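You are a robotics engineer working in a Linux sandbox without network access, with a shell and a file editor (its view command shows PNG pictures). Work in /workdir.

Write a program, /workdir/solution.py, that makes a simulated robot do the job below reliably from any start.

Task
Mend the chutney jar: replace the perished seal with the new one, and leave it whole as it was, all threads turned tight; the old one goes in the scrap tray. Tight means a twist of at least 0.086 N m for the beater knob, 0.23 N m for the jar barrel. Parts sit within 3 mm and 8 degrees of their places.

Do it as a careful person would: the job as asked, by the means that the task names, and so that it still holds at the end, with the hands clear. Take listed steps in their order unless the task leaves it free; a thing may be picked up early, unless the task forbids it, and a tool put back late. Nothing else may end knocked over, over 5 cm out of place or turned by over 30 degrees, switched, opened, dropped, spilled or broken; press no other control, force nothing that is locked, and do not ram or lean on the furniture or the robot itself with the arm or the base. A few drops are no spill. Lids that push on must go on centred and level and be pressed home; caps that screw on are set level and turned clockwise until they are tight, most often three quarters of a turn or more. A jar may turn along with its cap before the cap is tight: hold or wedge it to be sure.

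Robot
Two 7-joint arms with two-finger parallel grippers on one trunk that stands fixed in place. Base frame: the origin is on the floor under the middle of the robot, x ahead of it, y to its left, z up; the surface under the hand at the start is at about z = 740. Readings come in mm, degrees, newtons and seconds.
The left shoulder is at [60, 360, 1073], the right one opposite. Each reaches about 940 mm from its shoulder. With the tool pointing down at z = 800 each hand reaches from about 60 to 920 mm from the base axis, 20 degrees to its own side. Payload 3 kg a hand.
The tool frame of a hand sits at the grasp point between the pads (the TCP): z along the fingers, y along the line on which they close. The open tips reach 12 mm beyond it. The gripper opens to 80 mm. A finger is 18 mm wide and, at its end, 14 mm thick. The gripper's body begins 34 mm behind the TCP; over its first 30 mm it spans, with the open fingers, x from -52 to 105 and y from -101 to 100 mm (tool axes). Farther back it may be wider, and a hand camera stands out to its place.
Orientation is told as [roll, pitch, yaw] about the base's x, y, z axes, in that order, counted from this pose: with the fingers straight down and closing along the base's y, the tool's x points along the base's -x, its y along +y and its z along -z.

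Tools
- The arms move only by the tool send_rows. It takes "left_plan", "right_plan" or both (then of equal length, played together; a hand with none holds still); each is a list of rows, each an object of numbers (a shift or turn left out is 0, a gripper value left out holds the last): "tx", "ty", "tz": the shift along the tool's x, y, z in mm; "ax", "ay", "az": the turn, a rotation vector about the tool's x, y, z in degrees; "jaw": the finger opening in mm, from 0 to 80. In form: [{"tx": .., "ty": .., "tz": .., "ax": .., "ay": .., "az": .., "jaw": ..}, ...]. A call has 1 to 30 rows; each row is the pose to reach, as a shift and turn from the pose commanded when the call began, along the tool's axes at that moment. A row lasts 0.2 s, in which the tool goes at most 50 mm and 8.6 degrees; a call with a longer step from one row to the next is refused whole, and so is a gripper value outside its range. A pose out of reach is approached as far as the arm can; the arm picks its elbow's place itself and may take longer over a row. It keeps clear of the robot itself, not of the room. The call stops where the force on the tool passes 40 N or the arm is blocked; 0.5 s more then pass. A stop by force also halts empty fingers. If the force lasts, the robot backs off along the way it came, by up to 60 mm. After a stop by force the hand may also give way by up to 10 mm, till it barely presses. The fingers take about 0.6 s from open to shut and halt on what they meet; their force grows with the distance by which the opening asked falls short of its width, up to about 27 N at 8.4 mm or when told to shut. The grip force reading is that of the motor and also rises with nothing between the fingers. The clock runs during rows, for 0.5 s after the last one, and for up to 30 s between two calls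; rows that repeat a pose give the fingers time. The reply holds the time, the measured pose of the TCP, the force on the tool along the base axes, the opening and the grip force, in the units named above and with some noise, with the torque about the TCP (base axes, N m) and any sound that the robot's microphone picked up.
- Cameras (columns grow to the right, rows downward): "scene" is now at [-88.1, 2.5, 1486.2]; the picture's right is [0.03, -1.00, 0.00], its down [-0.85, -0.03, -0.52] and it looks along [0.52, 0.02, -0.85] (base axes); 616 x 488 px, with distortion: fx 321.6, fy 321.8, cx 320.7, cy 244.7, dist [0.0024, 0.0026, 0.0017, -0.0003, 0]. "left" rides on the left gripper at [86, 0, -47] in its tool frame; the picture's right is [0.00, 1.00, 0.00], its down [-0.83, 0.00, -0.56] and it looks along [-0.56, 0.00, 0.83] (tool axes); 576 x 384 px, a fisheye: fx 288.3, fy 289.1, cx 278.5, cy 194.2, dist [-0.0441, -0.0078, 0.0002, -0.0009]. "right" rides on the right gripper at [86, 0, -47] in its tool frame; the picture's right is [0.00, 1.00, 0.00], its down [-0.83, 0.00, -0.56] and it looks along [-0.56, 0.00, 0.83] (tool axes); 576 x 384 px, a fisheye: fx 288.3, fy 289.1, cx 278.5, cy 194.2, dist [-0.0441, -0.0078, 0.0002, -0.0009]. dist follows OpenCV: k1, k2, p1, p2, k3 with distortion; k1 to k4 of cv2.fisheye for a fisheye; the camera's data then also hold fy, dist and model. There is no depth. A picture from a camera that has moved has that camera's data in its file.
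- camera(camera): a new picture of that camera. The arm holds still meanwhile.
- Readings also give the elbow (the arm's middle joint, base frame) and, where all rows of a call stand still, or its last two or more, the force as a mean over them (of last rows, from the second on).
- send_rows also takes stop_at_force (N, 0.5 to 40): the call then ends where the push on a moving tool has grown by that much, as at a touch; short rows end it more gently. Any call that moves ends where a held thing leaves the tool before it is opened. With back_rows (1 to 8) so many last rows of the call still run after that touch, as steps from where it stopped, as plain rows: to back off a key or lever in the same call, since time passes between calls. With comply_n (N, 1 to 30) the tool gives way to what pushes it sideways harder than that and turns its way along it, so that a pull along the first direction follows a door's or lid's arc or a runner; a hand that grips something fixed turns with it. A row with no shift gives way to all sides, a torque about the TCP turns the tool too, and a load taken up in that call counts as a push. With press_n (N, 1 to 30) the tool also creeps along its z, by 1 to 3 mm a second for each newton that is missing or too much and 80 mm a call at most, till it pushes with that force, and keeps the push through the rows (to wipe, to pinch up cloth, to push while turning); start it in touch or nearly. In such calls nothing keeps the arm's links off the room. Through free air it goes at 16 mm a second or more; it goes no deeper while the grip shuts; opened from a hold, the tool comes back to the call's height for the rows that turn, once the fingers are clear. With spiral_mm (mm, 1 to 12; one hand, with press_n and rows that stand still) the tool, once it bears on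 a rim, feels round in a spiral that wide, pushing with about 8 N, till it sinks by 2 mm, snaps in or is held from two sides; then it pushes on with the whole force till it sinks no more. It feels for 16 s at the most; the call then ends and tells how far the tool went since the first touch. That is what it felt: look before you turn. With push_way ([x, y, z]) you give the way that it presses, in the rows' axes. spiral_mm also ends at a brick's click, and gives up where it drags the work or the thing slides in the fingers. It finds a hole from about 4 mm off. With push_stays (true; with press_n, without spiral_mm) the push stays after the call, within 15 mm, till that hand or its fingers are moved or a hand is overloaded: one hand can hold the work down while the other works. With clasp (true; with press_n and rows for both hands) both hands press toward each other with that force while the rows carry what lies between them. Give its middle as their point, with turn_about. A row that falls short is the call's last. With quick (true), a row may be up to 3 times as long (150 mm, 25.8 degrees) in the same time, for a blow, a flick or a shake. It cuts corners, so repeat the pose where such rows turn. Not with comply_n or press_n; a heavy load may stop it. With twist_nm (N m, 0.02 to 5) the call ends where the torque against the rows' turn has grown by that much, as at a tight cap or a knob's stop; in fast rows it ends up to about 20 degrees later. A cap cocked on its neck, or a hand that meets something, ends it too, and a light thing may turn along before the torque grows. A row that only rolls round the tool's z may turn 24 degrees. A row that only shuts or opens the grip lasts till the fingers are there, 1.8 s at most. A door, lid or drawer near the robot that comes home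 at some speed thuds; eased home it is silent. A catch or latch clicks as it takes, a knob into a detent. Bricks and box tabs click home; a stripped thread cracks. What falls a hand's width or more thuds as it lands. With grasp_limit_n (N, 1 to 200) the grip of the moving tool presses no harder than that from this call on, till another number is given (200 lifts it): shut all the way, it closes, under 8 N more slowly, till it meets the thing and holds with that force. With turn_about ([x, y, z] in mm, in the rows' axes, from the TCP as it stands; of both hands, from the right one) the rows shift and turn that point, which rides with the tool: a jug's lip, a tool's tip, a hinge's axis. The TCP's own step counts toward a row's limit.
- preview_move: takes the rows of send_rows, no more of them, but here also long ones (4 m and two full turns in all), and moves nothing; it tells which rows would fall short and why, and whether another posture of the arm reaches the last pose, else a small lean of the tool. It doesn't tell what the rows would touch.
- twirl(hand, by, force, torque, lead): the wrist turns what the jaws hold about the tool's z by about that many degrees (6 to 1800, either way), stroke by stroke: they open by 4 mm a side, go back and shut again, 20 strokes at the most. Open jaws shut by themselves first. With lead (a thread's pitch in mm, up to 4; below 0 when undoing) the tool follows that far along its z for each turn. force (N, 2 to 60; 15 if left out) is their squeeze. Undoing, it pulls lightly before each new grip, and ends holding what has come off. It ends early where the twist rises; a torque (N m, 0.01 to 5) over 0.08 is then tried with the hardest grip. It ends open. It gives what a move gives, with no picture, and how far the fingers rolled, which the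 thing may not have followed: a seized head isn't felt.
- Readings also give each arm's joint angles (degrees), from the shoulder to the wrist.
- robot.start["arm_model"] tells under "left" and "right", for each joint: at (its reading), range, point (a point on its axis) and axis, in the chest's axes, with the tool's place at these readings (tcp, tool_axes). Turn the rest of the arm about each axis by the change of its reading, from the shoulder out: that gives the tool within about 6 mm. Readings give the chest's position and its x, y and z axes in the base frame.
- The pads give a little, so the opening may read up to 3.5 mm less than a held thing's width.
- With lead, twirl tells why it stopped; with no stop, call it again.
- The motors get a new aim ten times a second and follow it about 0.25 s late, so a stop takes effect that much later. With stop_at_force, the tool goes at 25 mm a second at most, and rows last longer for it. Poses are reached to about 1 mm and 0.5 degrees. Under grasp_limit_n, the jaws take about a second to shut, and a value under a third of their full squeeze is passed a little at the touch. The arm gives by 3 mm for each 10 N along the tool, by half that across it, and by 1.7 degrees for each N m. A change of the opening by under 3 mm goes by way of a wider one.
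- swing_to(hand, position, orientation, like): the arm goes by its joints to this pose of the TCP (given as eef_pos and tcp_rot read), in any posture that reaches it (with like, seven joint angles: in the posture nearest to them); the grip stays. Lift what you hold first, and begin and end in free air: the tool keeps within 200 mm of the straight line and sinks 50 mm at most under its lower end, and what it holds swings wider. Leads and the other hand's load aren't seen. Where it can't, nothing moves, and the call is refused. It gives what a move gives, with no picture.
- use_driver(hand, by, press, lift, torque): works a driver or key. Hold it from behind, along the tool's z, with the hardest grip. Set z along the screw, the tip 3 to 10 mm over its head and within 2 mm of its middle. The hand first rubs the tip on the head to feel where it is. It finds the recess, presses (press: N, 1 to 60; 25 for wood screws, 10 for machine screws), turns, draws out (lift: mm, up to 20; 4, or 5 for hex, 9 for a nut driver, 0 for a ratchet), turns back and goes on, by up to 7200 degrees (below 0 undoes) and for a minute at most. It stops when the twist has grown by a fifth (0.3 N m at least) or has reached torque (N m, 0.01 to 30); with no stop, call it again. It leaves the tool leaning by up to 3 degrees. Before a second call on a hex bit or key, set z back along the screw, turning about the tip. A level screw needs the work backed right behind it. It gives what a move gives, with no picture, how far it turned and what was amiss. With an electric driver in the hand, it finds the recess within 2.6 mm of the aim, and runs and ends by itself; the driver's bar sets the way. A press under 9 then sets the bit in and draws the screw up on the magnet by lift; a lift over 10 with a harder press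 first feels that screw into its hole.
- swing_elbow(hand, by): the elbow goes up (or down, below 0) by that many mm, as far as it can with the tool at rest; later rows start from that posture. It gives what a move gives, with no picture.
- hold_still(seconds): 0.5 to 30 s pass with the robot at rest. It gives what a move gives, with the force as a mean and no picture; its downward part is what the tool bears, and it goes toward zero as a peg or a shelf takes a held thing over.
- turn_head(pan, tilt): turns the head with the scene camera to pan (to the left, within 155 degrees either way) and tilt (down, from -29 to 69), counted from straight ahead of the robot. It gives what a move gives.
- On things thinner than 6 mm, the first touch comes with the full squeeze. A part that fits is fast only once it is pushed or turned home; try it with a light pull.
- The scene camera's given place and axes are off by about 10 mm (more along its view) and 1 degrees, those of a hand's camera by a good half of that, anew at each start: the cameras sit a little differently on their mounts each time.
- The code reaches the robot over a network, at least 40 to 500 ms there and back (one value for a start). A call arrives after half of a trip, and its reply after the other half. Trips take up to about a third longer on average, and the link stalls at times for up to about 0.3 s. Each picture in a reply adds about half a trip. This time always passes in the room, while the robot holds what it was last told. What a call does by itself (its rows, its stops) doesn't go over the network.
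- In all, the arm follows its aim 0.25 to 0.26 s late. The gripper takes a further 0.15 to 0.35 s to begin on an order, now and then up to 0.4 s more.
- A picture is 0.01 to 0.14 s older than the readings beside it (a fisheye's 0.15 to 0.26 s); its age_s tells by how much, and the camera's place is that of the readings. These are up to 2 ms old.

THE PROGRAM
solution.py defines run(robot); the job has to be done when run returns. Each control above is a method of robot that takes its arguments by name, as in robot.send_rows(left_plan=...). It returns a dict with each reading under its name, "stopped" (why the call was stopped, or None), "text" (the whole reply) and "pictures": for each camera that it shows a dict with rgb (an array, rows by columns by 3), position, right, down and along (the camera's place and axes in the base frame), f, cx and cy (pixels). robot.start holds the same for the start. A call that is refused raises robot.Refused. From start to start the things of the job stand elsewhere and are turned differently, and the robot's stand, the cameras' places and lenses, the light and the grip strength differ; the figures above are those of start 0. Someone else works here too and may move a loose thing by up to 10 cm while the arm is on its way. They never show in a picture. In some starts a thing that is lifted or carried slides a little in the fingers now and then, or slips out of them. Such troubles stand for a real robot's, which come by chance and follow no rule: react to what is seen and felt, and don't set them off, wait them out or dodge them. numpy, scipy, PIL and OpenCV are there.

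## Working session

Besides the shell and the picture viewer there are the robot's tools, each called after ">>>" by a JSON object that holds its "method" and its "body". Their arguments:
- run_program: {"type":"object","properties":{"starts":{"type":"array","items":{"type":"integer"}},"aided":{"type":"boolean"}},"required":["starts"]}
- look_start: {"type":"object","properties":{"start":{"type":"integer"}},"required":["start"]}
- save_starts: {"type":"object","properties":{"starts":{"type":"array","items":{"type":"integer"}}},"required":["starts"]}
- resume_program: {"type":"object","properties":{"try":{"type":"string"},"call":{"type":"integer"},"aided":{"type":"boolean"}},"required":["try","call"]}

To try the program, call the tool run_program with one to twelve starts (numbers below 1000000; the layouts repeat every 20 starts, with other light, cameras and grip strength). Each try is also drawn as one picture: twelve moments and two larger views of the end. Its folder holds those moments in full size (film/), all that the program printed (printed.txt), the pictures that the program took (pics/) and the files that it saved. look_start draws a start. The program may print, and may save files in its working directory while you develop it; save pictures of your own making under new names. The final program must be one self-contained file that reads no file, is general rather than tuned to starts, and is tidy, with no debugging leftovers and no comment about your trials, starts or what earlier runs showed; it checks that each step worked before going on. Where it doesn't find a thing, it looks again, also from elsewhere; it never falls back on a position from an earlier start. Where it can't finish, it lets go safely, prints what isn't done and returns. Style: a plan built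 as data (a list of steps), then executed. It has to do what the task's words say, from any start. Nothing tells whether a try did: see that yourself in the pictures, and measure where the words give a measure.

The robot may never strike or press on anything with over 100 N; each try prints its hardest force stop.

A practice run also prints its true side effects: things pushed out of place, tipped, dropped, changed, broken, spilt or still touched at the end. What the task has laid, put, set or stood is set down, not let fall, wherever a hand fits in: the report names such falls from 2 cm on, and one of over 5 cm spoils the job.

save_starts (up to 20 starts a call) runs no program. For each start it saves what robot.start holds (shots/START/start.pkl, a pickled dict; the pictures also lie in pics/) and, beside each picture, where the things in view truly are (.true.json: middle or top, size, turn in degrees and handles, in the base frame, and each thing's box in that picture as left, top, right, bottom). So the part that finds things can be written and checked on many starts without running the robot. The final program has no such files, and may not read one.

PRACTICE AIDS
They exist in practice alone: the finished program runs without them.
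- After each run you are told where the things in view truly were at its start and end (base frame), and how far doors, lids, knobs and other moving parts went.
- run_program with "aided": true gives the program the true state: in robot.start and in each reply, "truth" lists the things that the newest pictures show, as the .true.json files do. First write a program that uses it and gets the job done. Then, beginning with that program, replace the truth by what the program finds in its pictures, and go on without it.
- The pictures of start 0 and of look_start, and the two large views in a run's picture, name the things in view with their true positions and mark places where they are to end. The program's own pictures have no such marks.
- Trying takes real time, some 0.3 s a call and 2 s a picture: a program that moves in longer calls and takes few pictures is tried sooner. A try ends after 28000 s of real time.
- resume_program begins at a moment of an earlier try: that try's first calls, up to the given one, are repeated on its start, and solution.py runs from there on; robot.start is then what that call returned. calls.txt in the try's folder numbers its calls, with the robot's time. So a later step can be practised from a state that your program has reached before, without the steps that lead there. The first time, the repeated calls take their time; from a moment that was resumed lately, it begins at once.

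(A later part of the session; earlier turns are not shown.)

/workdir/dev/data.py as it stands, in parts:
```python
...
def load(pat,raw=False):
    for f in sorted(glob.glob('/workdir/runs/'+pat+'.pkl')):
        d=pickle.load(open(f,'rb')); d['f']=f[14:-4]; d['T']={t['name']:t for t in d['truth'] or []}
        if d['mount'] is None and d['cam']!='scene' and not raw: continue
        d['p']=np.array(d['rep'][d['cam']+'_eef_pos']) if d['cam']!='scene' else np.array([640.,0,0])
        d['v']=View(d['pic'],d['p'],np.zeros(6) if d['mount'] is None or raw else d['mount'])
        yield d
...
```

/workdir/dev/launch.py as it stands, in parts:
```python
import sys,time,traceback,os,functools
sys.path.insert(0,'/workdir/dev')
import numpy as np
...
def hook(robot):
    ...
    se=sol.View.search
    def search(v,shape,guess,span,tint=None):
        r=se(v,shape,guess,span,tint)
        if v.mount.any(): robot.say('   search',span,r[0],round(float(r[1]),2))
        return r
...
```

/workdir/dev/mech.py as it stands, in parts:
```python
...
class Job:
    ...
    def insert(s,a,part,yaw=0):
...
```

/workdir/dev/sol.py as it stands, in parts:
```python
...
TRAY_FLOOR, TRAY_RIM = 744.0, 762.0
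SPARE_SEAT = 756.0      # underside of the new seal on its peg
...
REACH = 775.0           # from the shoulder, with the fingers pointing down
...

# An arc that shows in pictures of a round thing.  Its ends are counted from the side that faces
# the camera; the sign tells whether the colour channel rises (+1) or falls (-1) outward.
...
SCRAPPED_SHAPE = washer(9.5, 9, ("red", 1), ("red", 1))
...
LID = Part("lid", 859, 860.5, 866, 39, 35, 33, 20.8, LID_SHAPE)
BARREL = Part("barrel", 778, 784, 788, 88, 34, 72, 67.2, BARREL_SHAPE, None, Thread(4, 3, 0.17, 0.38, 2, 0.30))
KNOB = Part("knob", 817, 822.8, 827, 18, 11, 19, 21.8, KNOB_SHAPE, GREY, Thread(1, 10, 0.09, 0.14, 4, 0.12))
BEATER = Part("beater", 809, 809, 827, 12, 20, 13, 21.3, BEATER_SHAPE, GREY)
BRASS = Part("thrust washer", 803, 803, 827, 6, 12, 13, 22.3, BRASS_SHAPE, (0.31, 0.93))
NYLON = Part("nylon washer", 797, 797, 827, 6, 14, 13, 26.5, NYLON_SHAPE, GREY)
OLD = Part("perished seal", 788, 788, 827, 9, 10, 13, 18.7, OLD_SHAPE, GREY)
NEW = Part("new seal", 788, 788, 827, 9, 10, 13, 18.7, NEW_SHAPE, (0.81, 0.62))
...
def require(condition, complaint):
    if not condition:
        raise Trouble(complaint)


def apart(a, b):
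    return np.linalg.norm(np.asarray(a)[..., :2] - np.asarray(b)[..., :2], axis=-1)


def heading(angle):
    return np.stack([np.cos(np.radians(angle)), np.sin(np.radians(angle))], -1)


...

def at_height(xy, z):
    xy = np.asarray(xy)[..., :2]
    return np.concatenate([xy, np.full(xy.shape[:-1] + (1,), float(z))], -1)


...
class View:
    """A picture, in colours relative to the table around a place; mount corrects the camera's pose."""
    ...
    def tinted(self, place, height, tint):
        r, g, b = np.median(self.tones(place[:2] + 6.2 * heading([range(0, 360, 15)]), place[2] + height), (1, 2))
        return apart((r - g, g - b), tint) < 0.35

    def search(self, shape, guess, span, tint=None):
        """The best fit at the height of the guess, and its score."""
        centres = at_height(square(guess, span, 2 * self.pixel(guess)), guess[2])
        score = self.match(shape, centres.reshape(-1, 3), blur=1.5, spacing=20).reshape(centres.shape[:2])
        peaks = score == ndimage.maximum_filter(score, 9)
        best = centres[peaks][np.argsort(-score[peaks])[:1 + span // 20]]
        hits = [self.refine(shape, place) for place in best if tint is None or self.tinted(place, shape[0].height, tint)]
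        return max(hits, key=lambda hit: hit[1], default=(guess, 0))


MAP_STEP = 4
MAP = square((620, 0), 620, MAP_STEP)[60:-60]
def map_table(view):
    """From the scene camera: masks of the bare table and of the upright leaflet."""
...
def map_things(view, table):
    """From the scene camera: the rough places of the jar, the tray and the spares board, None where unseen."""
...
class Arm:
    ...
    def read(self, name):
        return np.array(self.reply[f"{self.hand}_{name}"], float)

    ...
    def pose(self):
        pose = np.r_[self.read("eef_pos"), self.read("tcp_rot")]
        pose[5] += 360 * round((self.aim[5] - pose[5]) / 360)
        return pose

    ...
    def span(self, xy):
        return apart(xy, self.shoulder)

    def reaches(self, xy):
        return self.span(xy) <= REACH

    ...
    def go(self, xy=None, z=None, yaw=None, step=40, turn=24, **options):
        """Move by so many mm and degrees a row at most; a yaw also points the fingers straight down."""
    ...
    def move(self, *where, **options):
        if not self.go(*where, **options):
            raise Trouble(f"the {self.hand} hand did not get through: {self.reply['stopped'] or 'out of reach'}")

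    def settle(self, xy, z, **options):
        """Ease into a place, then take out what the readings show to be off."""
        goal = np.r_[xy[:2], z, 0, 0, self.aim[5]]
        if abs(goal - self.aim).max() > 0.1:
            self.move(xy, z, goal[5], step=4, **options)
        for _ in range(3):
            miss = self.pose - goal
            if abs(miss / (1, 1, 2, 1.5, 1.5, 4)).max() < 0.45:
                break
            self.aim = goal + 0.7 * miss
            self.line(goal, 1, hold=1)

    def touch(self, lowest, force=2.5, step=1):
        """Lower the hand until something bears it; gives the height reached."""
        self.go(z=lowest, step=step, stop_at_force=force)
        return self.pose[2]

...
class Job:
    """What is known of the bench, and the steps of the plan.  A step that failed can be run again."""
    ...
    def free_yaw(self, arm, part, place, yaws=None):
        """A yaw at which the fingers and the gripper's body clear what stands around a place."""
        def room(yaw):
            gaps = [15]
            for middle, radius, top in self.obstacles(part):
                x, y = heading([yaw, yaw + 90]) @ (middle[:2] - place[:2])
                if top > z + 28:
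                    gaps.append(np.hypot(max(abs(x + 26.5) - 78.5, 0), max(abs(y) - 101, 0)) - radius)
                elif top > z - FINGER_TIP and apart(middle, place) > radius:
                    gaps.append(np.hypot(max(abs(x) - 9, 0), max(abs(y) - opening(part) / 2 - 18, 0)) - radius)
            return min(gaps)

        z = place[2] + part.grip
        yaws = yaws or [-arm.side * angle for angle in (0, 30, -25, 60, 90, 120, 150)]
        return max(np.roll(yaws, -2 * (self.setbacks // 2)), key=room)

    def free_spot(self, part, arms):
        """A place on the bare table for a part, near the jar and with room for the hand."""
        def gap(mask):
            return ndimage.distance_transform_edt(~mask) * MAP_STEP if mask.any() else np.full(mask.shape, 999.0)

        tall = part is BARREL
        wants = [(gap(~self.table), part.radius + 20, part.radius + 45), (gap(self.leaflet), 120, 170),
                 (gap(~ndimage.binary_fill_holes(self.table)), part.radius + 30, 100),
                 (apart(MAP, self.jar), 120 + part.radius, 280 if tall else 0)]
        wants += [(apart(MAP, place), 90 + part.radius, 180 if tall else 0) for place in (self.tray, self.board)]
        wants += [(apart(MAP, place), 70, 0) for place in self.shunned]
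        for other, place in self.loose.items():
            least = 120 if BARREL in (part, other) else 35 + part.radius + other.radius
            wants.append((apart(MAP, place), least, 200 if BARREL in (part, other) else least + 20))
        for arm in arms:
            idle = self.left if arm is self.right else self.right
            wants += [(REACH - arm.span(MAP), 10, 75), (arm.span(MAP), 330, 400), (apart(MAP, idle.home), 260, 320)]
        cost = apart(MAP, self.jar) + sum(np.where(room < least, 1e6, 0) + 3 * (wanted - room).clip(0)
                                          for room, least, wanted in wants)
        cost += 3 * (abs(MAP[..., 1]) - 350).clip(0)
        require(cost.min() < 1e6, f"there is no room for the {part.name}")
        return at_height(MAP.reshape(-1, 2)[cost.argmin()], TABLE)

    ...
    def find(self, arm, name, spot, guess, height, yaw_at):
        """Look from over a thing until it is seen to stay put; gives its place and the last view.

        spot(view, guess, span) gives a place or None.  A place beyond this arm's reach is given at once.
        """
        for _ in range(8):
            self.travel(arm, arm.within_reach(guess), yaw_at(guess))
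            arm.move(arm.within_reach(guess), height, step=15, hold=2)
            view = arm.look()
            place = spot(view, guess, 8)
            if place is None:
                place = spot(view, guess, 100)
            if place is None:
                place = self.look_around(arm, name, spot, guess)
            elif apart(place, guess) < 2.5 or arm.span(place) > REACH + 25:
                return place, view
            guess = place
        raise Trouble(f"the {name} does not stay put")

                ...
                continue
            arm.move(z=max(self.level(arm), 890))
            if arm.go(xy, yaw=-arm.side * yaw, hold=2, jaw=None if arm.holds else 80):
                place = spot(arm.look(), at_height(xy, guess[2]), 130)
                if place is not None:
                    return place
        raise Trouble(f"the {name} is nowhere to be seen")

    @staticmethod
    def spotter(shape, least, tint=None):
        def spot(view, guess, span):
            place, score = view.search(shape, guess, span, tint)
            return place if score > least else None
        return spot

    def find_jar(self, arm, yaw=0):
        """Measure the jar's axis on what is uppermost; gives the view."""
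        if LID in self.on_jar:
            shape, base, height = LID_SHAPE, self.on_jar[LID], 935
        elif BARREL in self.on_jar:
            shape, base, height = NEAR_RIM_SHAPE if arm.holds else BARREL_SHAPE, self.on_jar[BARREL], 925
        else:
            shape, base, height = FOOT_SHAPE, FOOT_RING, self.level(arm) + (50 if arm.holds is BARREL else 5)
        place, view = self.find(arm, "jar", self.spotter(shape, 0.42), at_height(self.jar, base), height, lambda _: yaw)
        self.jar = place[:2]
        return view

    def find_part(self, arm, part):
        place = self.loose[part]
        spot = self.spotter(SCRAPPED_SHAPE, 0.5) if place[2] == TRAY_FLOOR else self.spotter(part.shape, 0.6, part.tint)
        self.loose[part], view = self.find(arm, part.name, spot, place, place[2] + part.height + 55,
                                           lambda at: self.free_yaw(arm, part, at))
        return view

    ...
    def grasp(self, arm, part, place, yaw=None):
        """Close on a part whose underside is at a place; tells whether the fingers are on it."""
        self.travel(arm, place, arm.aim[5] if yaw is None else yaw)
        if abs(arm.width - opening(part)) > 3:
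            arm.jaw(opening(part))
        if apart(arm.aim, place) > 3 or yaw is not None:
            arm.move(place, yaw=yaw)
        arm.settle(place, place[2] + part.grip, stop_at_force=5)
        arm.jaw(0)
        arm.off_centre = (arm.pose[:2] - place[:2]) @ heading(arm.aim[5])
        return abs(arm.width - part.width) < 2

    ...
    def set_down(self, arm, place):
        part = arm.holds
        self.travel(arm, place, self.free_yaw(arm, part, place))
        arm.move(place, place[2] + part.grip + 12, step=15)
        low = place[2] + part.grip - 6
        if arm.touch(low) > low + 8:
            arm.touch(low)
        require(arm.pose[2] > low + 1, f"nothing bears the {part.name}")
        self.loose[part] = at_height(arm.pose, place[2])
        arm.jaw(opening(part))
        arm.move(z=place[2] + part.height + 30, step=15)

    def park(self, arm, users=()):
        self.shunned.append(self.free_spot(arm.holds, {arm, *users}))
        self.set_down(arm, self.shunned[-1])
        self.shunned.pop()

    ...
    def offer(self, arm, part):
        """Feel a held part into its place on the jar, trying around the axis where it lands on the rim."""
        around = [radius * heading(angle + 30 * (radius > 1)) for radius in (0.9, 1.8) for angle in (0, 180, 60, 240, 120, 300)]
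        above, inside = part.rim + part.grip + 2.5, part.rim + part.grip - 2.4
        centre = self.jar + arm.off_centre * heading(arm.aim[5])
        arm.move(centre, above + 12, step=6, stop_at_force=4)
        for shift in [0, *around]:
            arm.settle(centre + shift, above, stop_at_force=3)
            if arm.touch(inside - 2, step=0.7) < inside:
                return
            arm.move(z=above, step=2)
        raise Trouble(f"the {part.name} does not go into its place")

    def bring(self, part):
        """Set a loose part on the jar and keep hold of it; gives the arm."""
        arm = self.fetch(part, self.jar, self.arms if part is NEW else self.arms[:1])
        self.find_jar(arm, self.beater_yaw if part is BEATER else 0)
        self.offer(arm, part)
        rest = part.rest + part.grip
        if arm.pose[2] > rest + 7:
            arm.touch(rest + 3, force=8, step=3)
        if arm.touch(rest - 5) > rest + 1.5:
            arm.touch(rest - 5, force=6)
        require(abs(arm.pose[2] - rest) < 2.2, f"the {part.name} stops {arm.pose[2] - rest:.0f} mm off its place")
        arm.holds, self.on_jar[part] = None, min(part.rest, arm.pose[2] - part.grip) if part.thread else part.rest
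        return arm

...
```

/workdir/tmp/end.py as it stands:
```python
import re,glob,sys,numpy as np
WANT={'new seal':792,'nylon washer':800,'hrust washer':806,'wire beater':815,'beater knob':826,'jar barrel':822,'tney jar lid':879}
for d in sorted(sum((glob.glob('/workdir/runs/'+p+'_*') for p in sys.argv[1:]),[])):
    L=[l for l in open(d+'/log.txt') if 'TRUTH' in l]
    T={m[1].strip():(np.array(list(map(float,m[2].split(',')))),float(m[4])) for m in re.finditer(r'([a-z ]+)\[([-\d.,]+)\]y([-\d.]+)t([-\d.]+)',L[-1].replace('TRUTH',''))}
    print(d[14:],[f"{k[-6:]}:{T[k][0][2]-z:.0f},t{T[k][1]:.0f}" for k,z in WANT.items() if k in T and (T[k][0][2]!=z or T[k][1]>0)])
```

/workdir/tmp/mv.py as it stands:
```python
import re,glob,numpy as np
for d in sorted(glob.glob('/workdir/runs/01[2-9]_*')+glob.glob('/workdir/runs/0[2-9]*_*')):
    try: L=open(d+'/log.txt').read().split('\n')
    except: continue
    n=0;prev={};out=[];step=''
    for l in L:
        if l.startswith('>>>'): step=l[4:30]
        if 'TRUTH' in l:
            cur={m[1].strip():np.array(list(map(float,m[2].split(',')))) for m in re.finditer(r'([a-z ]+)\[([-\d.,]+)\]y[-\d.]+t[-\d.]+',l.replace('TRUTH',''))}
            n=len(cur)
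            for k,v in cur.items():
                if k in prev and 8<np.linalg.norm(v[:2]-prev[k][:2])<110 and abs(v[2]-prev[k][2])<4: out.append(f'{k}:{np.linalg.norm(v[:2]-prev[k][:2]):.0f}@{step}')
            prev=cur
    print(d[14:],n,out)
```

```bash
cd /workdir; cp dev/sol.py dev/sol_v2.py; python3 - <<'E'
s=open('dev/sol.py').read()
def rep(a,b,n=1):
    global s
    assert s.count(a)==n,(a,s.count(a))
    s=s.replace(a,b)
# search with a predicate
rep('''    def search(self, shape, guess, span, tint=None):
        """The best fit at the height of the guess, and its score."""''','''    def search(self, shape, guess, span, likely=lambda place: True):
        """The best fit among the likely places at the height of the guess, and its score."""''')
rep('''for place in best if tint is None or self.tinted(place, shape[0].height, tint)]''','''for place in best if likely(place)]''')
rep('''    @staticmethod
    def spotter(shape, least, tint=None):
        def spot(view, guess, span):
            place, score = view.search(shape, guess, span, tint)
            return place if score > least else None
        return spot
''','''    @staticmethod
    def spotter(shape, tint=None, taken=()):
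        """A weak fit counts only where a wide search finds none better; large shapes are harder to mistake."""
        def spot(view, guess, span):
            def likely(place):
                return all(apart(place, other) > 10 for other in taken) and (
                    tint is None or view.tinted(place, shape[0].height, tint))

            place, score = view.search(shape, guess, span, likely)
            return place if score > (0.6 if span < 20 else 0.36 if shape[0].radius > 20 else 0.55) else None
        return spot
''')
rep("self.spotter(shape, 0.42)","self.spotter(shape)")
rep('''        spot = self.spotter(SCRAPPED_SHAPE, 0.5) if place[2] == TRAY_FLOOR else self.spotter(part.shape, 0.6, part.tint)
''','''        taken = [self.loose[other] for other in self.loose if other is not part]
        spot = self.spotter(SCRAPPED_SHAPE) if place[2] == TRAY_FLOOR else self.spotter(part.shape, part.tint, taken)
''')
rep("place = spot(view, guess, 100)","place = spot(view, guess, 110)")
# settle
rep("self.move(xy, z, goal[5], step=4, **options)","self.move(xy, z, goal[5], step=1.5, **options)")
rep('''        arm.settle(place, place[2] + part.grip, stop_at_force=5)
''','''        arm.move(place, place[2] + part.grip + 4, step=5, stop_at_force=5)
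        arm.settle(place, place[2] + part.grip, stop_at_force=5)
''')
# yaws
rep('''        yaws = yaws or [-arm.side * angle for angle in (0, 30, -25, 60, 90, 120, 150)]
        return max(np.roll(yaws, -2 * (self.setbacks // 2)), key=room)
''','''        rooms = {yaw: room(yaw) for yaw in yaws or -arm.side * np.array([0, 30, -25, 60, 90, -60, 120, -90, 150, 180])}
        best = [yaw for yaw in rooms if rooms[yaw] > max(rooms.values()) - 4]
        return best[self.setbacks // 2 * 3 % len(best)]
''')
rep('''        wants += [(apart(MAP, place), 90 + part.radius, 180 if tall else 0) for place in (self.tray, self.board)]
''','''        wants += [(apart(MAP, place), 160 if tall else 90 + part.radius, 200 if tall else 0) for place in (self.tray, self.board)]
''')
rep("(apart(MAP, self.jar), 120 + part.radius, 280 if tall else 0)","(apart(MAP, self.jar), 180 if tall else 120 + part.radius, 320 if tall else 0)")
rep("least = 120 if BARREL in (part, other)","least = 160 if BARREL in (part, other)")
# set down
rep('''        arm.move(place, place[2] + part.grip + 12, step=15)
        low = place[2] + part.grip - 6
        if arm.touch(low) > low + 8:
            arm.touch(low)
        require(arm.pose[2] > low + 1, f"nothing bears the {part.name}")
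''','''        rest = place[2] + part.grip
        arm.move(place, rest + 11, step=5, stop_at_force=5)
        if arm.touch(rest - 6) > rest + 2:
            arm.touch(rest - 6)
        require(arm.pose[2] > rest - 5, f"nothing bears the {part.name}")
''')
# feeling down
rep('''def at_height(xy, z):''','''def nudges(*radii):
    """Small shifts to all sides, ring by ring."""
    return [radius * heading(angle + 30 * ring) for ring, radius in enumerate(radii) for angle in (0, 180, 60, 240, 120, 300)]


def at_height(xy, z):''')
rep('''        around = [radius * heading(angle + 30 * (radius > 1)) for radius in (0.9, 1.8) for angle in (0, 180, 60, 240, 120, 300)]
''','')
rep("for shift in [0, *around]:","for shift in [0, *nudges(0.9, 1.8)]:")
rep('''        rest = part.rest + part.grip
        if arm.pose[2] > rest + 7:
            arm.touch(rest + 3, force=8, step=3)
''','''        rest, centre = part.rest + part.grip, arm.pose[:2]
        for shift in nudges(0.6, 1.1):
            if arm.pose[2] < rest + 7 or arm.touch(rest + 3, force=6, step=3) < rest + 7:
                break
            arm.go(centre + shift)
''')
open('dev/sol.py','w').write(s)
l=open('dev/launch.py').read()
l=l.replace("def search(v,shape,guess,span,tint=None):\n        r=se(v,shape,guess,span,tint)","def search(v,shape,guess,span,*a):\n        r=se(v,shape,guess,span,*a)")
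open('dev/launch.py','w').write(l)
E
cat > tmp/park.py <<'E'
import sys; sys.path.insert(0,'/workdir/dev')
import pickle,glob,json,numpy as np,cv2
from sol import *
import sol
class R: pass
tiles=[]
for n in range(20):
    st=pickle.load(open(f'/workdir/shots/{n}/start.pkl','rb')); r=R(); r.start=st
    f=sorted(glob.glob(f'/workdir/runs/0*_start{n}/003_.pkl'))
    pic=pickle.load(open(f[-1],'rb'))['pic'] if f else st['pictures']['scene']
    if pic['rgb'].shape[1]!=616: pic=st['pictures']['scene']; f=[]
    j=Job(r); v=View(pic,(640,0)); j.table,j.leaflet=map_table(v); jar,tray,board=map_things(v,j.table)
    if jar is None or tray is None or board is None: print(n,'unseen'); continue
    j.jar,j.tray,j.board=jar,at_height(tray,TRAY_FLOOR),board
    if j.right.span(jar)>max(750,j.left.span(jar)): j.arms=[j.left,j.right]
    j.loose[NEW]=at_height(board,SPARE_SEAT); a=j.arms[0]; out=[]
    img=np.zeros(MAP.shape[:2]+(3,),np.uint8); img[j.table]=90; img[j.leaflet]=255; img[(a.span(MAP)<REACH)&j.table]=130
    def draw(p,r,c): cv2.circle(img,tuple(int(x) for x in ((p[:2]-MAP[0,0])/MAP_STEP)[::-1]),int(r/MAP_STEP),c,-1)
    draw(jar,64,(255,100,0)); draw(tray,55,(0,0,255)); draw(board,50,(0,160,200))
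    for p in (LID,BARREL,KNOB,BEATER,BRASS,NYLON,OLD,NEW):
        j.on_jar.pop(p,None); users={a}
        if p is OLD:
            if a.reaches(tray): continue
            users=set(j.arms)
        if p is NEW:
            j.loose.pop(OLD,None)
            if any(x.reaches(board) and x.reaches(jar) for x in j.arms): continue
            users=set(j.arms); del j.loose[NEW]
        try: s=j.free_spot(p,users)
        except Trouble as e: out.append(str(e)); continue
        j.loose[p]=s; draw(s,p.radius,{LID:(255,200,0),BARREL:(255,0,255),OLD:(0,0,0),NEW:(0,100,255)}.get(p,(0,255,0)))
        out.append(f'{p.name[:3]} {apart(s,jar):.0f}'+(f'/{apart(s,j.loose[BARREL]):.0f}' if BARREL in j.loose and p is not BARREL else ''))
    print(n,a.hand[0],'' if f else '*',' '.join(out))
    t=cv2.resize(img[::-1,::-1],None,fx=1,fy=1); t=np.ascontiguousarray(t); cv2.putText(t,str(n),(5,20),0,0.6,(255,255,255)); tiles.append(t)
while len(tiles)%5: tiles.append(tiles[0]*0)
cv2.imwrite('/workdir/tmp/park.png',np.vstack([np.hstack(tiles[i:i+5]) for i in range(0,len(tiles),5)]))
E
python3 tmp/park.py
```

```text
0 r  lid 164 bar 320 kno 141/368 bea 192/214 thr 191/425 nyl 280/201
1 r  lid 174 bar 447 kno 178/407 bea 181/324 thr 172/585 nyl 158/484
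2 r * lid 183 bar 345 kno 181/201 bea 172/304 thr 133/218 nyl 260/512 new 137/259
3 r  lid 180 bar 295 kno 147/320 bea 150/200 thr 256/501 nyl 180/460
4 r  lid 173 bar 335 kno 168/200 bea 153/284 thr 133/204 nyl 172/357 new 251/524
5 r * lid 159 bar 352 kno 135/435 bea 146/369 thr 140/285 nyl 182/304
6 r  lid 158 bar 306 kno 178/226 bea 140/168 thr 132/436 nyl 198/287
7 l  lid 172 bar 191 kno 181/200 bea 140/302 thr 263/359 nyl 249/293 per 200/162
8 r  lid 181 bar 319 kno 167/485 bea 232/201 thr 142/407 nyl 277/284
9 r * lid 155 bar 399 kno 133/476 bea 150/276 thr 145/257 nyl 137/401
10 r * lid 171 bar 364 kno 134/480 bea 173/311 thr 133/293 nyl 137/501
11 r * lid 174 bar 322 kno 161/204 bea 148/292 thr 162/246 nyl 143/183
12 l  lid 156 bar 352 kno 136/302 bea 142/441 thr 132/451 nyl 134/296
13 r  lid 180 bar 421 kno 131/312 bea 144/565 thr 133/528 nyl 175/348
14 r * lid 179 bar 320 kno 183/353 bea 178/465 thr 182/276 nyl 177/414
15 r  lid 184 bar 321 kno 234/272 bea 151/455 thr 311/302 nyl 134/432
16 r * lid 155 bar 320 kno 136/408 bea 146/294 thr 140/453 nyl 136/188
17 l  lid 171 bar 223 kno 166/337 bea 259/377 thr 171/377 nyl 162/184 per 216/232
18 r * lid 155 bar 360 kno 133/231 bea 142/294 thr 132/443 nyl 191/195
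19 r  lid 179 bar 368 kno 176/504 bea 243/316 thr 145/426 nyl 145/290
```

View /workdir/tmp/park.png

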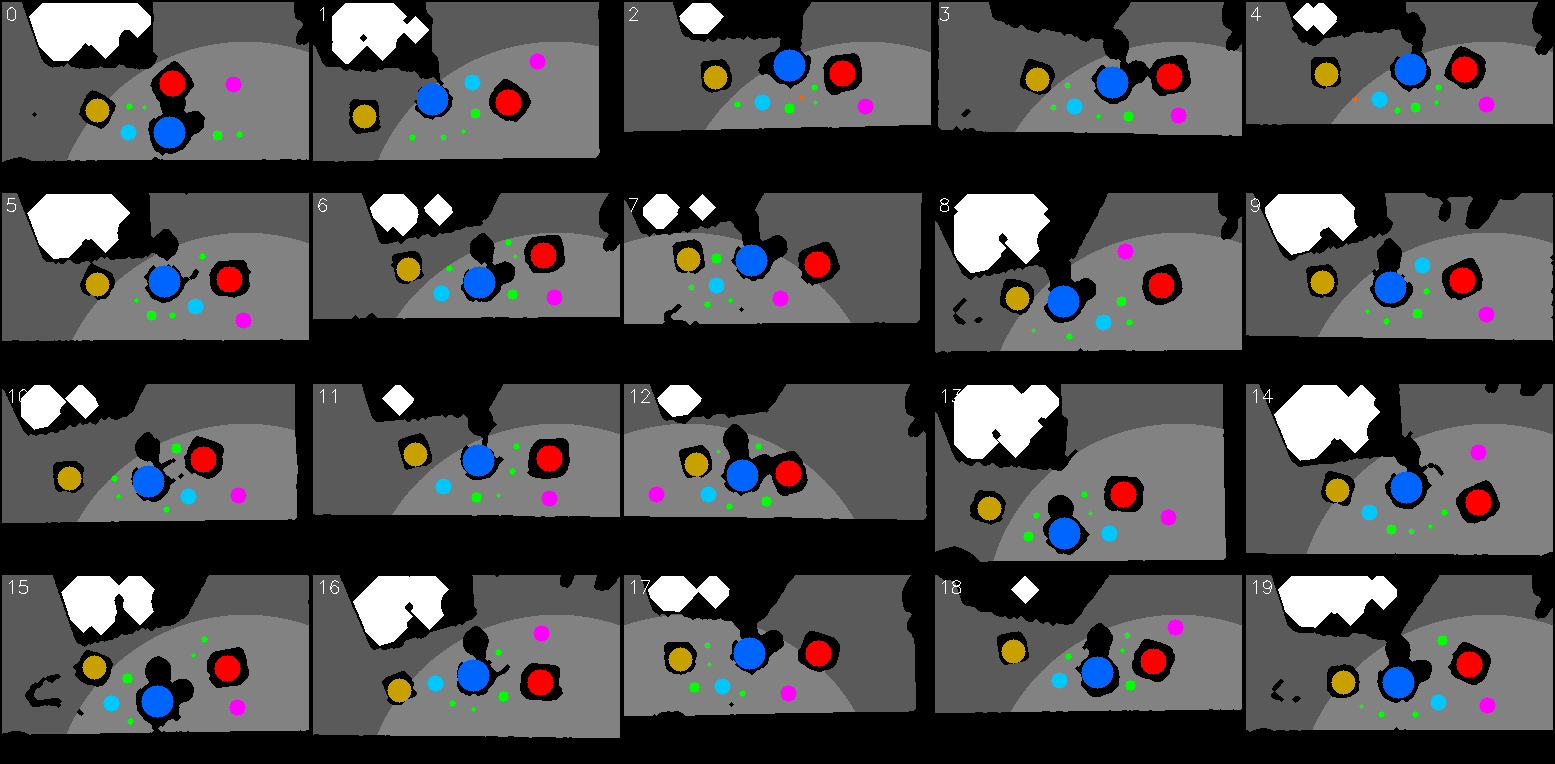

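```bash
cd /workdir; python3 - <<'E'
s=open('dev/sol.py').read()
a='''(apart(MAP, idle.home), 260, 320)]
'''
assert s.count(a)==1
s=s.replace(a,a+'''            wants += [(idle.span(MAP), 0, REACH + 100)] if tall else []
''')
open('dev/sol.py','w').write(s)
E
python3 tmp/park.py | grep ' l \|room'; cat solution.py
```

```text
7 l  lid 172 bar 424 kno 181/536 bea 169/366 thr 171/465 nyl 249/604 per 159/551
12 l  lid 156 bar 352 kno 136/302 bea 142/441 thr 132/451 nyl 134/296
17 l  lid 171 bar 447 kno 179/533 bea 164/416 thr 181/587 nyl 161/288 per 238/608
import sys
sys.path.insert(0,'/workdir/dev')
from launch import run
```

>>> {"method": "run_program", "body": {"starts": [22,25,26,27,29,30,31,34,36,37,38,28], "aided": true}}

```text
start 22: the program ran to its end; ended at 881 s after 493 calls; force stops 0; side effects: none; picture: runs/019_start22/film.png
truly, at the start (base frame, mm): jar holder middle [762.0, -71.0, 754.0], turned -35.0 degrees; jar foot middle [759.0, -74.0, 790.0], turned -35.0 degrees; new seal middle [726.0, 234.0, 760.0], turned -87.0 degrees; jar barrel middle [762.0, -71.0, 822.0], turned -35.0 degrees; chutney jar lid middle [762.0, -71.0, 879.0], turned -35.0 degrees; scrap top [719.0, -288.0, 744.0], turned -85.0 degrees; scrap tray middle [719.0, -288.0, 751.0], turned -85.0 degrees; spares board middle [726.0, 234.0, 751.0], turned -87.0 degrees
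truly, at the end (base frame, mm): jar holder middle [762.0, -71.0, 754.0], turned -35.0 degrees; jar foot middle [759.0, -74.0, 790.0], turned -36.0 degrees; new seal middle [762.0, -71.0, 792.0], turned -150.0 degrees; nylon washer middle [762.0, -71.0, 800.0], turned -35.0 degrees; jar barrel middle [762.0, -71.0, 822.0], turned -25.0 degrees; chutney jar lid middle [762.0, -71.0, 879.0], turned -152.0 degrees; perished seal middle [716.0, -288.0, 748.0], turned -4.0 degrees; scrap top [719.0, -287.0, 744.0], turned -85.0 degrees
tw0.15|tw0.40|The jar is mended. ; real min 18

start 25: the program ran to its end; ended at 894 s after 514 calls; force stops 0; side effects: none; picture: runs/019_start25/film.png
truly, at the start (base frame, mm): jar holder middle [641.0, -42.0, 754.0], turned -89.0 degrees; jar foot middle [636.0, -42.0, 790.0], turned -89.0 degrees; new seal middle [638.0, 229.0, 760.0], turned -114.0 degrees; jar barrel middle [641.0, -42.0, 822.0], turned -89.0 degrees; chutney jar lid middle [641.0, -42.0, 879.0], turned -89.0 degrees; scrap top [648.0, -307.0, 744.0], turned -87.0 degrees; scrap tray middle [648.0, -307.0, 751.0], turned -87.0 degrees; chutney jar leaflet middle [840.0, 234.0, 873.0], turned -85.0 degrees; spares board middle [638.0, 229.0, 751.0], turned -114.0 degrees
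truly, at the end (base frame, mm): jar holder middle [641.0, -42.0, 754.0], turned -89.0 degrees; jar foot middle [637.0, -41.0, 790.0], turned -91.0 degrees; new seal middle [641.0, -41.0, 792.0], turned -118.0 degrees; nylon washer middle [641.0, -41.0, 800.0], turned -91.0 degrees; thrust washer middle [641.0, -41.0, 806.0], turned -91.0 degrees; wire beater middle [641.0, -41.0, 815.0], turned -86.0 degrees; beater knob middle [642.0, -41.0, 826.0], turned 0.0 degrees; jar barrel middle [642.0, -41.0, 822.0], turned -86.0 degrees; chutney jar lid middle [642.0, -41.0, 879.0], turned 158.0 degrees; perished seal middle [646.0, -308.0, 748.0], turned -59.0 degrees; scrap top [648.0, -307.0, 744.0], turned -87.0 degrees; scrap tray middle [648.0, -307.0, 751.0], turned -87.0 degrees
tw0.14|tw0.42|The jar is mended. ; real min 18

start 26: the program ran to its end; ended at 864 s after 474 calls; force stops 0; side effects: none; picture: runs/019_start26/film.png
truly, at the start (base frame, mm): jar holder middle [645.0, -47.0, 754.0], turned -149.0 degrees; jar foot middle [642.0, -42.0, 790.0], turned -149.0 degrees; new seal middle [710.0, 250.0, 760.0], turned -80.0 degrees; jar barrel middle [645.0, -47.0, 822.0], turned -149.0 degrees; chutney jar lid middle [645.0, -47.0, 879.0], turned -149.0 degrees; scrap top [753.0, -302.0, 744.0], turned -84.0 degrees; spares board middle [710.0, 250.0, 751.0], turned -80.0 degrees; chutney jar leaflet middle [948.0, 169.0, 873.0], turned -77.0 degrees; scrap tray middle [753.0, -302.0, 751.0], turned -84.0 degrees
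truly, at the end (base frame, mm): jar holder middle [645.0, -47.0, 754.0], turned -149.0 degrees; jar foot middle [642.0, -42.0, 790.0], turned -150.0 degrees; new seal middle [645.0, -46.0, 792.0], turned -83.0 degrees; nylon washer middle [645.0, -46.0, 800.0], turned -149.0 degrees; thrust washer middle [645.0, -46.0, 806.0], turned -175.0 degrees; wire beater middle [644.0, -46.0, 815.0], turned -139.0 degrees; beater knob middle [645.0, -47.0, 826.0], turned -55.0 degrees; jar barrel middle [645.0, -47.0, 822.0], turned -145.0 degrees; chutney jar lid middle [645.0, -47.0, 879.0], turned 98.0 degrees; perished seal middle [755.0, -297.0, 748.0], turned -148.0 degrees; scrap top [753.0, -304.0, 744.0], turned -84.0 degrees
tw0.17|tw0.41|The jar is mended. ; real min 18

start 27: the program ran to its end; ended at 1031 s after 610 calls; force stops 0; side effects: none; picture: runs/019_start27/film.png
truly, at the start (base frame, mm): jar holder middle [701.0, 121.0, 754.0], turned -123.0 degrees; jar foot middle [697.0, 124.0, 790.0], turned -123.0 degrees; new seal middle [716.0, 377.0, 760.0], turned -82.0 degrees; jar barrel middle [701.0, 121.0, 822.0], turned -123.0 degrees; chutney jar lid middle [701.0, 121.0, 879.0], turned -123.0 degrees; scrap top [677.0, -134.0, 744.0], turned -71.0 degrees; spares board middle [716.0, 377.0, 751.0], turned -82.0 degrees; scrap tray middle [677.0, -134.0, 751.0], turned -71.0 degrees; chutney jar leaflet middle [934.0, 361.0, 873.0], turned -82.0 degrees
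truly, at the end (base frame, mm): jar holder middle [701.0, 121.0, 754.0], turned -123.0 degrees; jar foot middle [697.0, 124.0, 790.0], turned -125.0 degrees; jar barrel middle [701.0, 121.0, 822.0], turned 37.0 degrees; chutney jar lid middle [701.0, 121.0, 879.0], turned -12.0 degrees; perished seal middle [677.0, -136.0, 748.0], turned 176.0 degrees; scrap top [677.0, -135.0, 744.0], turned -71.0 degrees
the nylon washer does not go into its place|tw0.15|tw0.38|The jar is mended. ; real min 20

start 29: the program ran to its end; ended at 1068 s after 542 calls; force stops 0; side effects: none; picture: runs/019_start29/film.png
truly, at the start (base frame, mm): jar holder middle [607.0, 30.0, 754.0], turned -135.0 degrees; jar foot middle [604.0, 33.0, 790.0], turned -135.0 degrees; new seal middle [627.0, 307.0, 760.0], turned -83.0 degrees; jar barrel middle [607.0, 30.0, 822.0], turned -135.0 degrees; chutney jar lid middle [607.0, 30.0, 879.0], turned -135.0 degrees; scrap top [639.0, -260.0, 744.0], turned -65.0 degrees; spares board middle [627.0, 307.0, 751.0], turned -83.0 degrees; scrap tray middle [639.0, -260.0, 751.0], turned -65.0 degrees; chutney jar leaflet middle [868.0, 277.0, 873.0], turned -74.0 degrees
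truly, at the end (base frame, mm): jar holder middle [607.0, 30.0, 754.0], turned -135.0 degrees; jar foot middle [604.0, 33.0, 790.0], turned -136.0 degrees; new seal middle [608.0, 30.0, 792.0], turned -87.0 degrees; nylon washer middle [608.0, 30.0, 800.0], turned -136.0 degrees; thrust washer middle [607.0, 30.0, 806.0], turned -136.0 degrees; wire beater middle [607.0, 30.0, 815.0], turned -136.0 degrees; beater knob middle [607.0, 30.0, 826.0], turned -50.0 degrees; jar barrel middle [607.0, 30.0, 822.0], turned -139.0 degrees; chutney jar lid middle [607.0, 30.0, 879.0], turned 108.0 degrees; perished seal middle [637.0, -261.0, 748.0], turned -135.0 degrees; scrap top [639.0, -260.0, 744.0], turned -65.0 degrees; scrap tray middle [639.0, -260.0, 751.0], turned -65.0 degrees
tw0.16|tw0.39|The jar is mended. ; real min 21

start 30: the program ran to its end; ended at 950 s after 513 calls; force stops 0; side effects: none; picture: runs/019_start30/film.png
truly, at the start (base frame, mm): jar holder middle [612.0, 9.0, 754.0], turned -116.0 degrees; jar foot middle [608.0, 11.0, 790.0], turned -116.0 degrees; new seal middle [634.0, 332.0, 760.0], turned -87.0 degrees; jar barrel middle [612.0, 9.0, 822.0], turned -116.0 degrees; chutney jar lid middle [612.0, 9.0, 879.0], turned -116.0 degrees; scrap top [697.0, -212.0, 744.0], turned -111.0 degrees; scrap tray middle [697.0, -212.0, 751.0], turned -111.0 degrees; spares board middle [634.0, 332.0, 751.0], turned -87.0 degrees
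truly, at the end (base frame, mm): jar holder middle [612.0, 9.0, 754.0], turned -115.0 degrees; jar foot middle [607.0, 11.0, 790.0], turned -117.0 degrees; new seal middle [612.0, 8.0, 792.0], turned -90.0 degrees; nylon washer middle [612.0, 9.0, 800.0], turned -120.0 degrees; thrust washer middle [611.0, 8.0, 806.0], turned -120.0 degrees; wire beater middle [612.0, 9.0, 815.0], turned -120.0 degrees; beater knob middle [612.0, 9.0, 826.0], turned -31.0 degrees; jar barrel middle [612.0, 9.0, 822.0], turned -120.0 degrees; chutney jar lid middle [612.0, 9.0, 879.0], turned 130.0 degrees; perished seal middle [692.0, -216.0, 748.0], turned -117.0 degrees; scrap top [697.0, -212.0, 744.0], turned -111.0 degrees
tw0.22|tw0.38|The jar is mended. ; real min 19

start 31: the program ran to its end; ended at 916 s after 497 calls; force stops 0; side effects: none; picture: runs/019_start31/film.png
truly, at the start (base frame, mm): jar holder middle [662.0, -18.0, 754.0], turned -122.0 degrees; jar foot middle [658.0, -16.0, 790.0], turned -122.0 degrees; new seal middle [691.0, 230.0, 760.0], turned -74.0 degrees; jar barrel middle [662.0, -18.0, 822.0], turned -122.0 degrees; chutney jar lid middle [662.0, -18.0, 879.0], turned -122.0 degrees; scrap top [668.0, -289.0, 744.0], turned -87.0 degrees; scrap tray middle [668.0, -289.0, 751.0], turned -87.0 degrees; spares board middle [691.0, 230.0, 751.0], turned -74.0 degrees; chutney jar leaflet middle [926.0, 181.0, 873.0], turned -84.0 degrees
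truly, at the end (base frame, mm): jar holder middle [662.0, -18.0, 754.0], turned -123.0 degrees; jar foot middle [658.0, -15.0, 790.0], turned -125.0 degrees; new seal middle [662.0, -18.0, 792.0], turned -78.0 degrees; nylon washer middle [662.0, -18.0, 800.0], turned -125.0 degrees; thrust washer middle [662.0, -18.0, 806.0], turned -125.0 degrees; wire beater middle [662.0, -18.0, 815.0], turned -125.0 degrees; beater knob middle [662.0, -18.0, 826.0], turned -26.0 degrees; jar barrel middle [662.0, -18.0, 822.0], turned -124.0 degrees; chutney jar lid middle [662.0, -18.0, 879.0], turned 123.0 degrees; perished seal middle [667.0, -290.0, 748.0], turned -91.0 degrees; scrap top [668.0, -289.0, 744.0], turned -87.0 degrees; scrap tray middle [668.0, -289.0, 751.0], turned -87.0 degrees
tw0.15|tw0.41|The jar is mended. ; real min 18

start 34: the program ran to its end; ended at 806 s after 479 calls; force stops 0; side effects: none; picture: runs/019_start34/film.png
truly, at the start (base frame, mm): jar holder middle [566.0, -35.0, 754.0], turned -105.0 degrees; jar foot middle [561.0, -34.0, 790.0], turned -105.0 degrees; new seal middle [559.0, 239.0, 760.0], turned -105.0 degrees; jar barrel middle [566.0, -35.0, 822.0], turned -105.0 degrees; chutney jar lid middle [566.0, -35.0, 879.0], turned -105.0 degrees; scrap top [505.0, -315.0, 744.0], turned -65.0 degrees; scrap tray middle [505.0, -315.0, 751.0], turned -65.0 degrees; chutney jar leaflet middle [781.0, 212.0, 873.0], turned -83.0 degrees; spares board middle [559.0, 239.0, 751.0], turned -105.0 degrees
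truly, at the end (base frame, mm): jar holder middle [565.0, -35.0, 754.0], turned -104.0 degrees; jar foot middle [561.0, -34.0, 790.0], turned -106.0 degrees; new seal middle [566.0, -36.0, 792.0], turned -106.0 degrees; nylon washer middle [566.0, -36.0, 800.0], turned -109.0 degrees; thrust washer middle [566.0, -36.0, 806.0], turned -109.0 degrees; wire beater middle [566.0, -36.0, 815.0], turned -107.0 degrees; beater knob middle [566.0, -35.0, 826.0], turned -13.0 degrees; jar barrel middle [566.0, -35.0, 822.0], turned -106.0 degrees; chutney jar lid middle [566.0, -35.0, 879.0], turned 146.0 degrees; perished seal middle [506.0, -320.0, 748.0], turned -107.0 degrees; scrap top [505.0, -315.0, 744.0], turned -65.0 degrees; scrap tray middle [505.0, -315.0, 751.0], turned -65.0 degrees
tw0.23|tw0.38|The jar is mended. ; real min 16

start 36: the program ran to its end; ended at 815 s after 477 calls; force stops 0; side effects: none; picture: runs/019_start36/film.png
truly, at the start (base frame, mm): jar holder middle [597.0, -3.0, 754.0], turned -108.0 degrees; jar foot middle [593.0, -2.0, 790.0], turned -108.0 degrees; new seal middle [544.0, 301.0, 760.0], turned -67.0 degrees; jar barrel middle [597.0, -3.0, 822.0], turned -108.0 degrees; chutney jar lid middle [597.0, -3.0, 879.0], turned -108.0 degrees; scrap top [570.0, -265.0, 744.0], turned -95.0 degrees; spares board middle [544.0, 301.0, 751.0], turned -67.0 degrees; scrap tray middle [570.0, -265.0, 751.0], turned -95.0 degrees
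truly, at the end (base frame, mm): jar holder middle [597.0, -3.0, 754.0], turned -108.0 degrees; jar foot middle [593.0, -2.0, 790.0], turned -109.0 degrees; new seal middle [598.0, -3.0, 792.0], turned -68.0 degrees; nylon washer middle [598.0, -4.0, 800.0], turned -108.0 degrees; thrust washer middle [598.0, -3.0, 806.0], turned -108.0 degrees; wire beater middle [598.0, -4.0, 815.0], turned -105.0 degrees; beater knob middle [598.0, -3.0, 826.0], turned -19.0 degrees; jar barrel middle [598.0, -3.0, 822.0], turned -109.0 degrees; chutney jar lid middle [598.0, -3.0, 879.0], turned 138.0 degrees; perished seal middle [567.0, -265.0, 748.0], turned -106.0 degrees; scrap top [570.0, -265.0, 744.0], turned -95.0 degrees; scrap tray middle [570.0, -265.0, 751.0], turned -95.0 degrees
tw0.16|tw0.39|The jar is mended. ; real min 17

start 37: the program ran to its end; ended at 1034 s after 533 calls; force stops 0; side effects: none; picture: runs/019_start37/film.png
truly, at the start (base frame, mm): jar holder middle [694.0, 79.0, 754.0], turned -127.0 degrees; jar foot middle [690.0, 82.0, 790.0], turned -127.0 degrees; new seal middle [682.0, 358.0, 760.0], turned -91.0 degrees; jar barrel middle [694.0, 79.0, 822.0], turned -127.0 degrees; chutney jar lid middle [694.0, 79.0, 879.0], turned -127.0 degrees; scrap top [691.0, -194.0, 744.0], turned -109.0 degrees; scrap tray middle [691.0, -194.0, 751.0], turned -109.0 degrees; spares board middle [682.0, 358.0, 751.0], turned -91.0 degrees
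truly, at the end (base frame, mm): jar holder middle [694.0, 78.0, 754.0], turned -128.0 degrees; jar foot middle [689.0, 81.0, 790.0], turned -129.0 degrees; jar barrel middle [693.0, 78.0, 822.0], turned 36.0 degrees; chutney jar lid middle [693.0, 78.0, 879.0], turned -13.0 degrees; perished seal middle [689.0, -193.0, 748.0], turned -125.0 degrees; scrap top [691.0, -194.0, 744.0], turned -109.0 degrees
tw0.16|tw0.39|The jar is mended. ; real min 20

start 38: the program ran to its end; ended at 794 s after 518 calls; force stops 0; side effects: none; picture: runs/019_start38/film.png
truly, at the start (base frame, mm): jar holder middle [601.0, -31.0, 754.0], turned -119.0 degrees; jar foot middle [597.0, -29.0, 790.0], turned -119.0 degrees; new seal middle [701.0, 305.0, 760.0], turned -80.0 degrees; jar barrel middle [601.0, -31.0, 822.0], turned -119.0 degrees; chutney jar lid middle [601.0, -31.0, 879.0], turned -119.0 degrees; scrap top [642.0, -244.0, 744.0], turned -110.0 degrees; spares board middle [701.0, 305.0, 751.0], turned -80.0 degrees; scrap tray middle [642.0, -244.0, 751.0], turned -110.0 degrees; chutney jar leaflet middle [932.0, 267.0, 873.0], turned -102.0 degrees
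truly, at the end (base frame, mm): jar holder middle [601.0, -31.0, 754.0], turned -118.0 degrees; jar foot middle [597.0, -29.0, 790.0], turned -120.0 degrees; new seal middle [601.0, -31.0, 792.0], turned -84.0 degrees; nylon washer middle [602.0, -31.0, 800.0], turned -120.0 degrees; thrust washer middle [601.0, -31.0, 806.0], turned -121.0 degrees; wire beater middle [601.0, -31.0, 815.0], turned -121.0 degrees; beater knob middle [601.0, -31.0, 826.0], turned -24.0 degrees; jar barrel middle [601.0, -31.0, 822.0], turned -118.0 degrees; chutney jar lid middle [601.0, -31.0, 879.0], turned 129.0 degrees; perished seal middle [640.0, -244.0, 748.0], turned -118.0 degrees; scrap top [641.0, -244.0, 744.0], turned -110.0 degrees; scrap tray middle [641.0, -244.0, 751.0], turned -110.0 degrees
tw0.15|tw0.39|The jar is mended. ; real min 17

start 28: the program ran to its end; ended at 838 s after 480 calls; force stops 0; side effects: none; picture: runs/019_start28/film.png
truly, at the start (base frame, mm): jar holder middle [550.0, 73.0, 754.0], turned -109.0 degrees; jar foot middle [545.0, 74.0, 790.0], turned -109.0 degrees; new seal middle [570.0, 257.0, 760.0], turned -104.0 degrees; jar barrel middle [550.0, 73.0, 822.0], turned -109.0 degrees; chutney jar lid middle [550.0, 73.0, 879.0], turned -109.0 degrees; scrap top [608.0, -317.0, 744.0], turned -72.0 degrees; spares board middle [570.0, 257.0, 751.0], turned -104.0 degrees; chutney jar leaflet middle [779.0, 261.0, 873.0], turned -81.0 degrees; scrap tray middle [608.0, -317.0, 751.0], turned -72.0 degrees
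truly, at the end (base frame, mm): jar holder middle [550.0, 72.0, 754.0], turned -109.0 degrees; jar foot middle [545.0, 73.0, 790.0], turned -110.0 degrees; new seal middle [549.0, 72.0, 792.0], turned -105.0 degrees; nylon washer middle [549.0, 73.0, 800.0], turned -112.0 degrees; thrust washer middle [550.0, 72.0, 806.0], turned -113.0 degrees; wire beater middle [550.0, 72.0, 815.0], turned -113.0 degrees; beater knob middle [549.0, 72.0, 826.0], turned -27.0 degrees; jar barrel middle [549.0, 72.0, 822.0], turned -124.0 degrees; chutney jar lid middle [549.0, 72.0, 879.0], turned 133.0 degrees; perished seal middle [607.0, -317.0, 748.0], turned -112.0 degrees; scrap top [608.0, -316.0, 744.0], turned -72.0 degrees; scrap tray middle [608.0, -316.0, 751.0], turned -72.0 degrees
the jar, the tray and the spares board are not all in view|tw0.15|tw0.39|The jar is mended. ; real min 18
```

```bash
cd /workdir; python3 tmp/mv.py | grep 019 | grep -v '\[\]'; python3 tmp/end.py 019 | grep -v '\[\]'; head -22 runs/019_start28/log.txt | grep -v TRUTH | cut -c1-60 | paste - - -; n=$(grep -n 'slide on the nylon' runs/019_start27/log.txt | cut -d: -f1); ./lg 019 27 $((n+3)),$((n+34)) 120 | grep -v 'search\|camera'
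```

```text
>>> survey	1 swing r  t 2.5 p [430.6,-378.9,1080.0] r [0.2,-0.2,0.0] F 	2 swing l  t 5.3 p [380.0,559.9,1079.9] r [0.0,0.0,0.1] F [0
3 camera scene 	4 turn_ r {pan: 0,tilt: 48} t 7.1 p [430.8,-379.9,1080.1] r 	5 camera scene 
6 turn_ r {pan: 20,tilt: 48} t 9.0 p [430.8,-379.9,1080.1] r	7 camera scene 	8 turn_ r {pan: -20,tilt: 48} t 11.2 p [430.8,-379.9,1080.1]
9 camera scene 	>>>   the jar, the tray and the spares board are not all in 	10  r  t 13.3 p [430.8,-379.9,1080.1] r [0.2,-0.2,0.0] F [0.
11  l  t 14.9 p [380.1,560.4,1079.8] r [0.0,0.0,0.1] F [0.2,	12 camera scene 	13 turn_ r {pan: 0,tilt: 48} t 16.9 p [430.8,-379.9,1080.1] 
14 camera scene 	15 turn_ r {pan: 20,tilt: 48} t 18.8 p [430.1,-379.8,1079.9]	16 camera scene 
17 turn_ r {pan: -20,tilt: 48} t 21.0 p [430.1,-379.7,1079.9	18 camera scene 	
298  l  [626.7,-27.2,801.8] r [0.1,-0.2,0.0] F [0.3,0.3,0.2] w 33.4 0.0
   FOUND nylon washer [627.61 -28.31 740.  ]
300  l  [626.7,-27.2,801.9] r [0.1,-0.2,0.0] F [-0.5,-0.8,0.2] w 41.4 0.0
301  l {stop_: 5} [627.9,-28.7,758.2] r [0.1,-0.2,0.0] F [-0.7,0.0,0.9] w 41.4 0.1
302  l {stop_: 5} [627.6,-28.8,753.2] r [0.1,-0.2,0.0] F [0.3,-0.9,-0.3] w 41.4 0.0
303  l  [627.5,-28.8,753.2] r [0.1,-0.2,0.0] F [-0.2,-0.3,0.1] w 41.4 0.0
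304  l  [627.9,-27.5,753.1] r [-0.3,0.1,0.0] F [0.4,0.4,-1.0] w 41.4 0.1
305  l  [628.0,-28.5,753.2] r [-0.3,0.1,0.0] F [0.1,0.3,-0.5] w 41.4 0.1
306  l  [627.9,-28.5,753.2] r [-0.3,0.1,0.0] F [-0.7,1.0,0.5] w 26.0 43.9
307  l {stop_: 8} [626.8,-28.3,765.1] r [-0.3,0.1,0.0] F [-1.1,0.9,0.6] w 26.0 44.1
308  l  [626.5,-25.7,860.9] r [-0.2,0.2,0.0] F [-0.1,0.8,-1.0] w 26.0 43.6
309  l  [699.8,119.0,861.6] r [-0.3,0.1,-0.1] F [0.5,-1.1,0.0] w 26.0 43.7
310  l  [700.0,119.7,865.8] r [-0.3,0.1,0.0] F [0.6,0.7,-0.2] w 26.0 43.4
   FOUND jar [700.44 120.03 778.4 ]
312  l {stop_: 4} [700.8,119.9,855.1] r [-0.2,0.1,-0.1] F [0.5,0.1,-0.2] w 26.0 43.5
313  l {stop_: 3} [701.1,119.4,841.8] r [-0.2,0.1,0.0] F [-0.2,0.4,-0.5] w 26.0 44.3
314  l  [701.0,121.0,843.4] r [0.3,0.1,0.0] F [0.4,-0.3,-0.1] w 26.0 43.6
315  l  [701.2,120.1,842.0] r [-0.3,0.1,0.0] F [0.4,-0.3,0.2] w 26.0 43.6
316  l  [700.2,120.6,842.1] r [0.1,-0.2,0.0] F [-0.1,0.2,-0.3] w 26.0 43.8
317  l {stop_: 2.5} [700.4,119.3,838.6] r [0.1,-0.2,0.0] F [0.1,0.8,0.9] w 26.0 43.8 STOP row 7 
318  l  [700.0,120.5,842.1] r [0.1,-0.2,0.0] F [0.7,0.3,0.5] w 26.0 43.7
319  l {stop_: 3} [701.5,119.5,841.9] r [0.1,-0.2,0.0] F [-0.1,0.5,-0.3] w 26.0 44.3
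320  l  [701.4,120.8,842.2] r [0.1,-0.2,0.0] F [-0.1,-0.1,-0.2] w 26.0 43.7
321  l  [700.3,120.7,842.1] r [0.0,0.3,0.0] F [-0.7,-0.3,-0.9] w 26.0 43.7
322  l  [701.4,119.7,843.1] r [0.1,-0.2,0.0] F [-0.3,0.6,0.4] w 26.0 43.5
323  l {stop_: 2.5} [701.9,119.3,838.5] r [0.1,-0.2,0.0] F [-0.2,0.0,-0.2] w 26.0 43.9 STOP row 10 
324  l  [701.6,119.5,841.8] r [0.1,-0.2,0.0] F [0.2,0.1,0.1] w 26.0 43.4
325  l {stop_: 3} [700.2,119.0,841.8] r [0.1,-0.2,0.0] F [-0.3,0.5,-0.5] w 26.0 43.9
```

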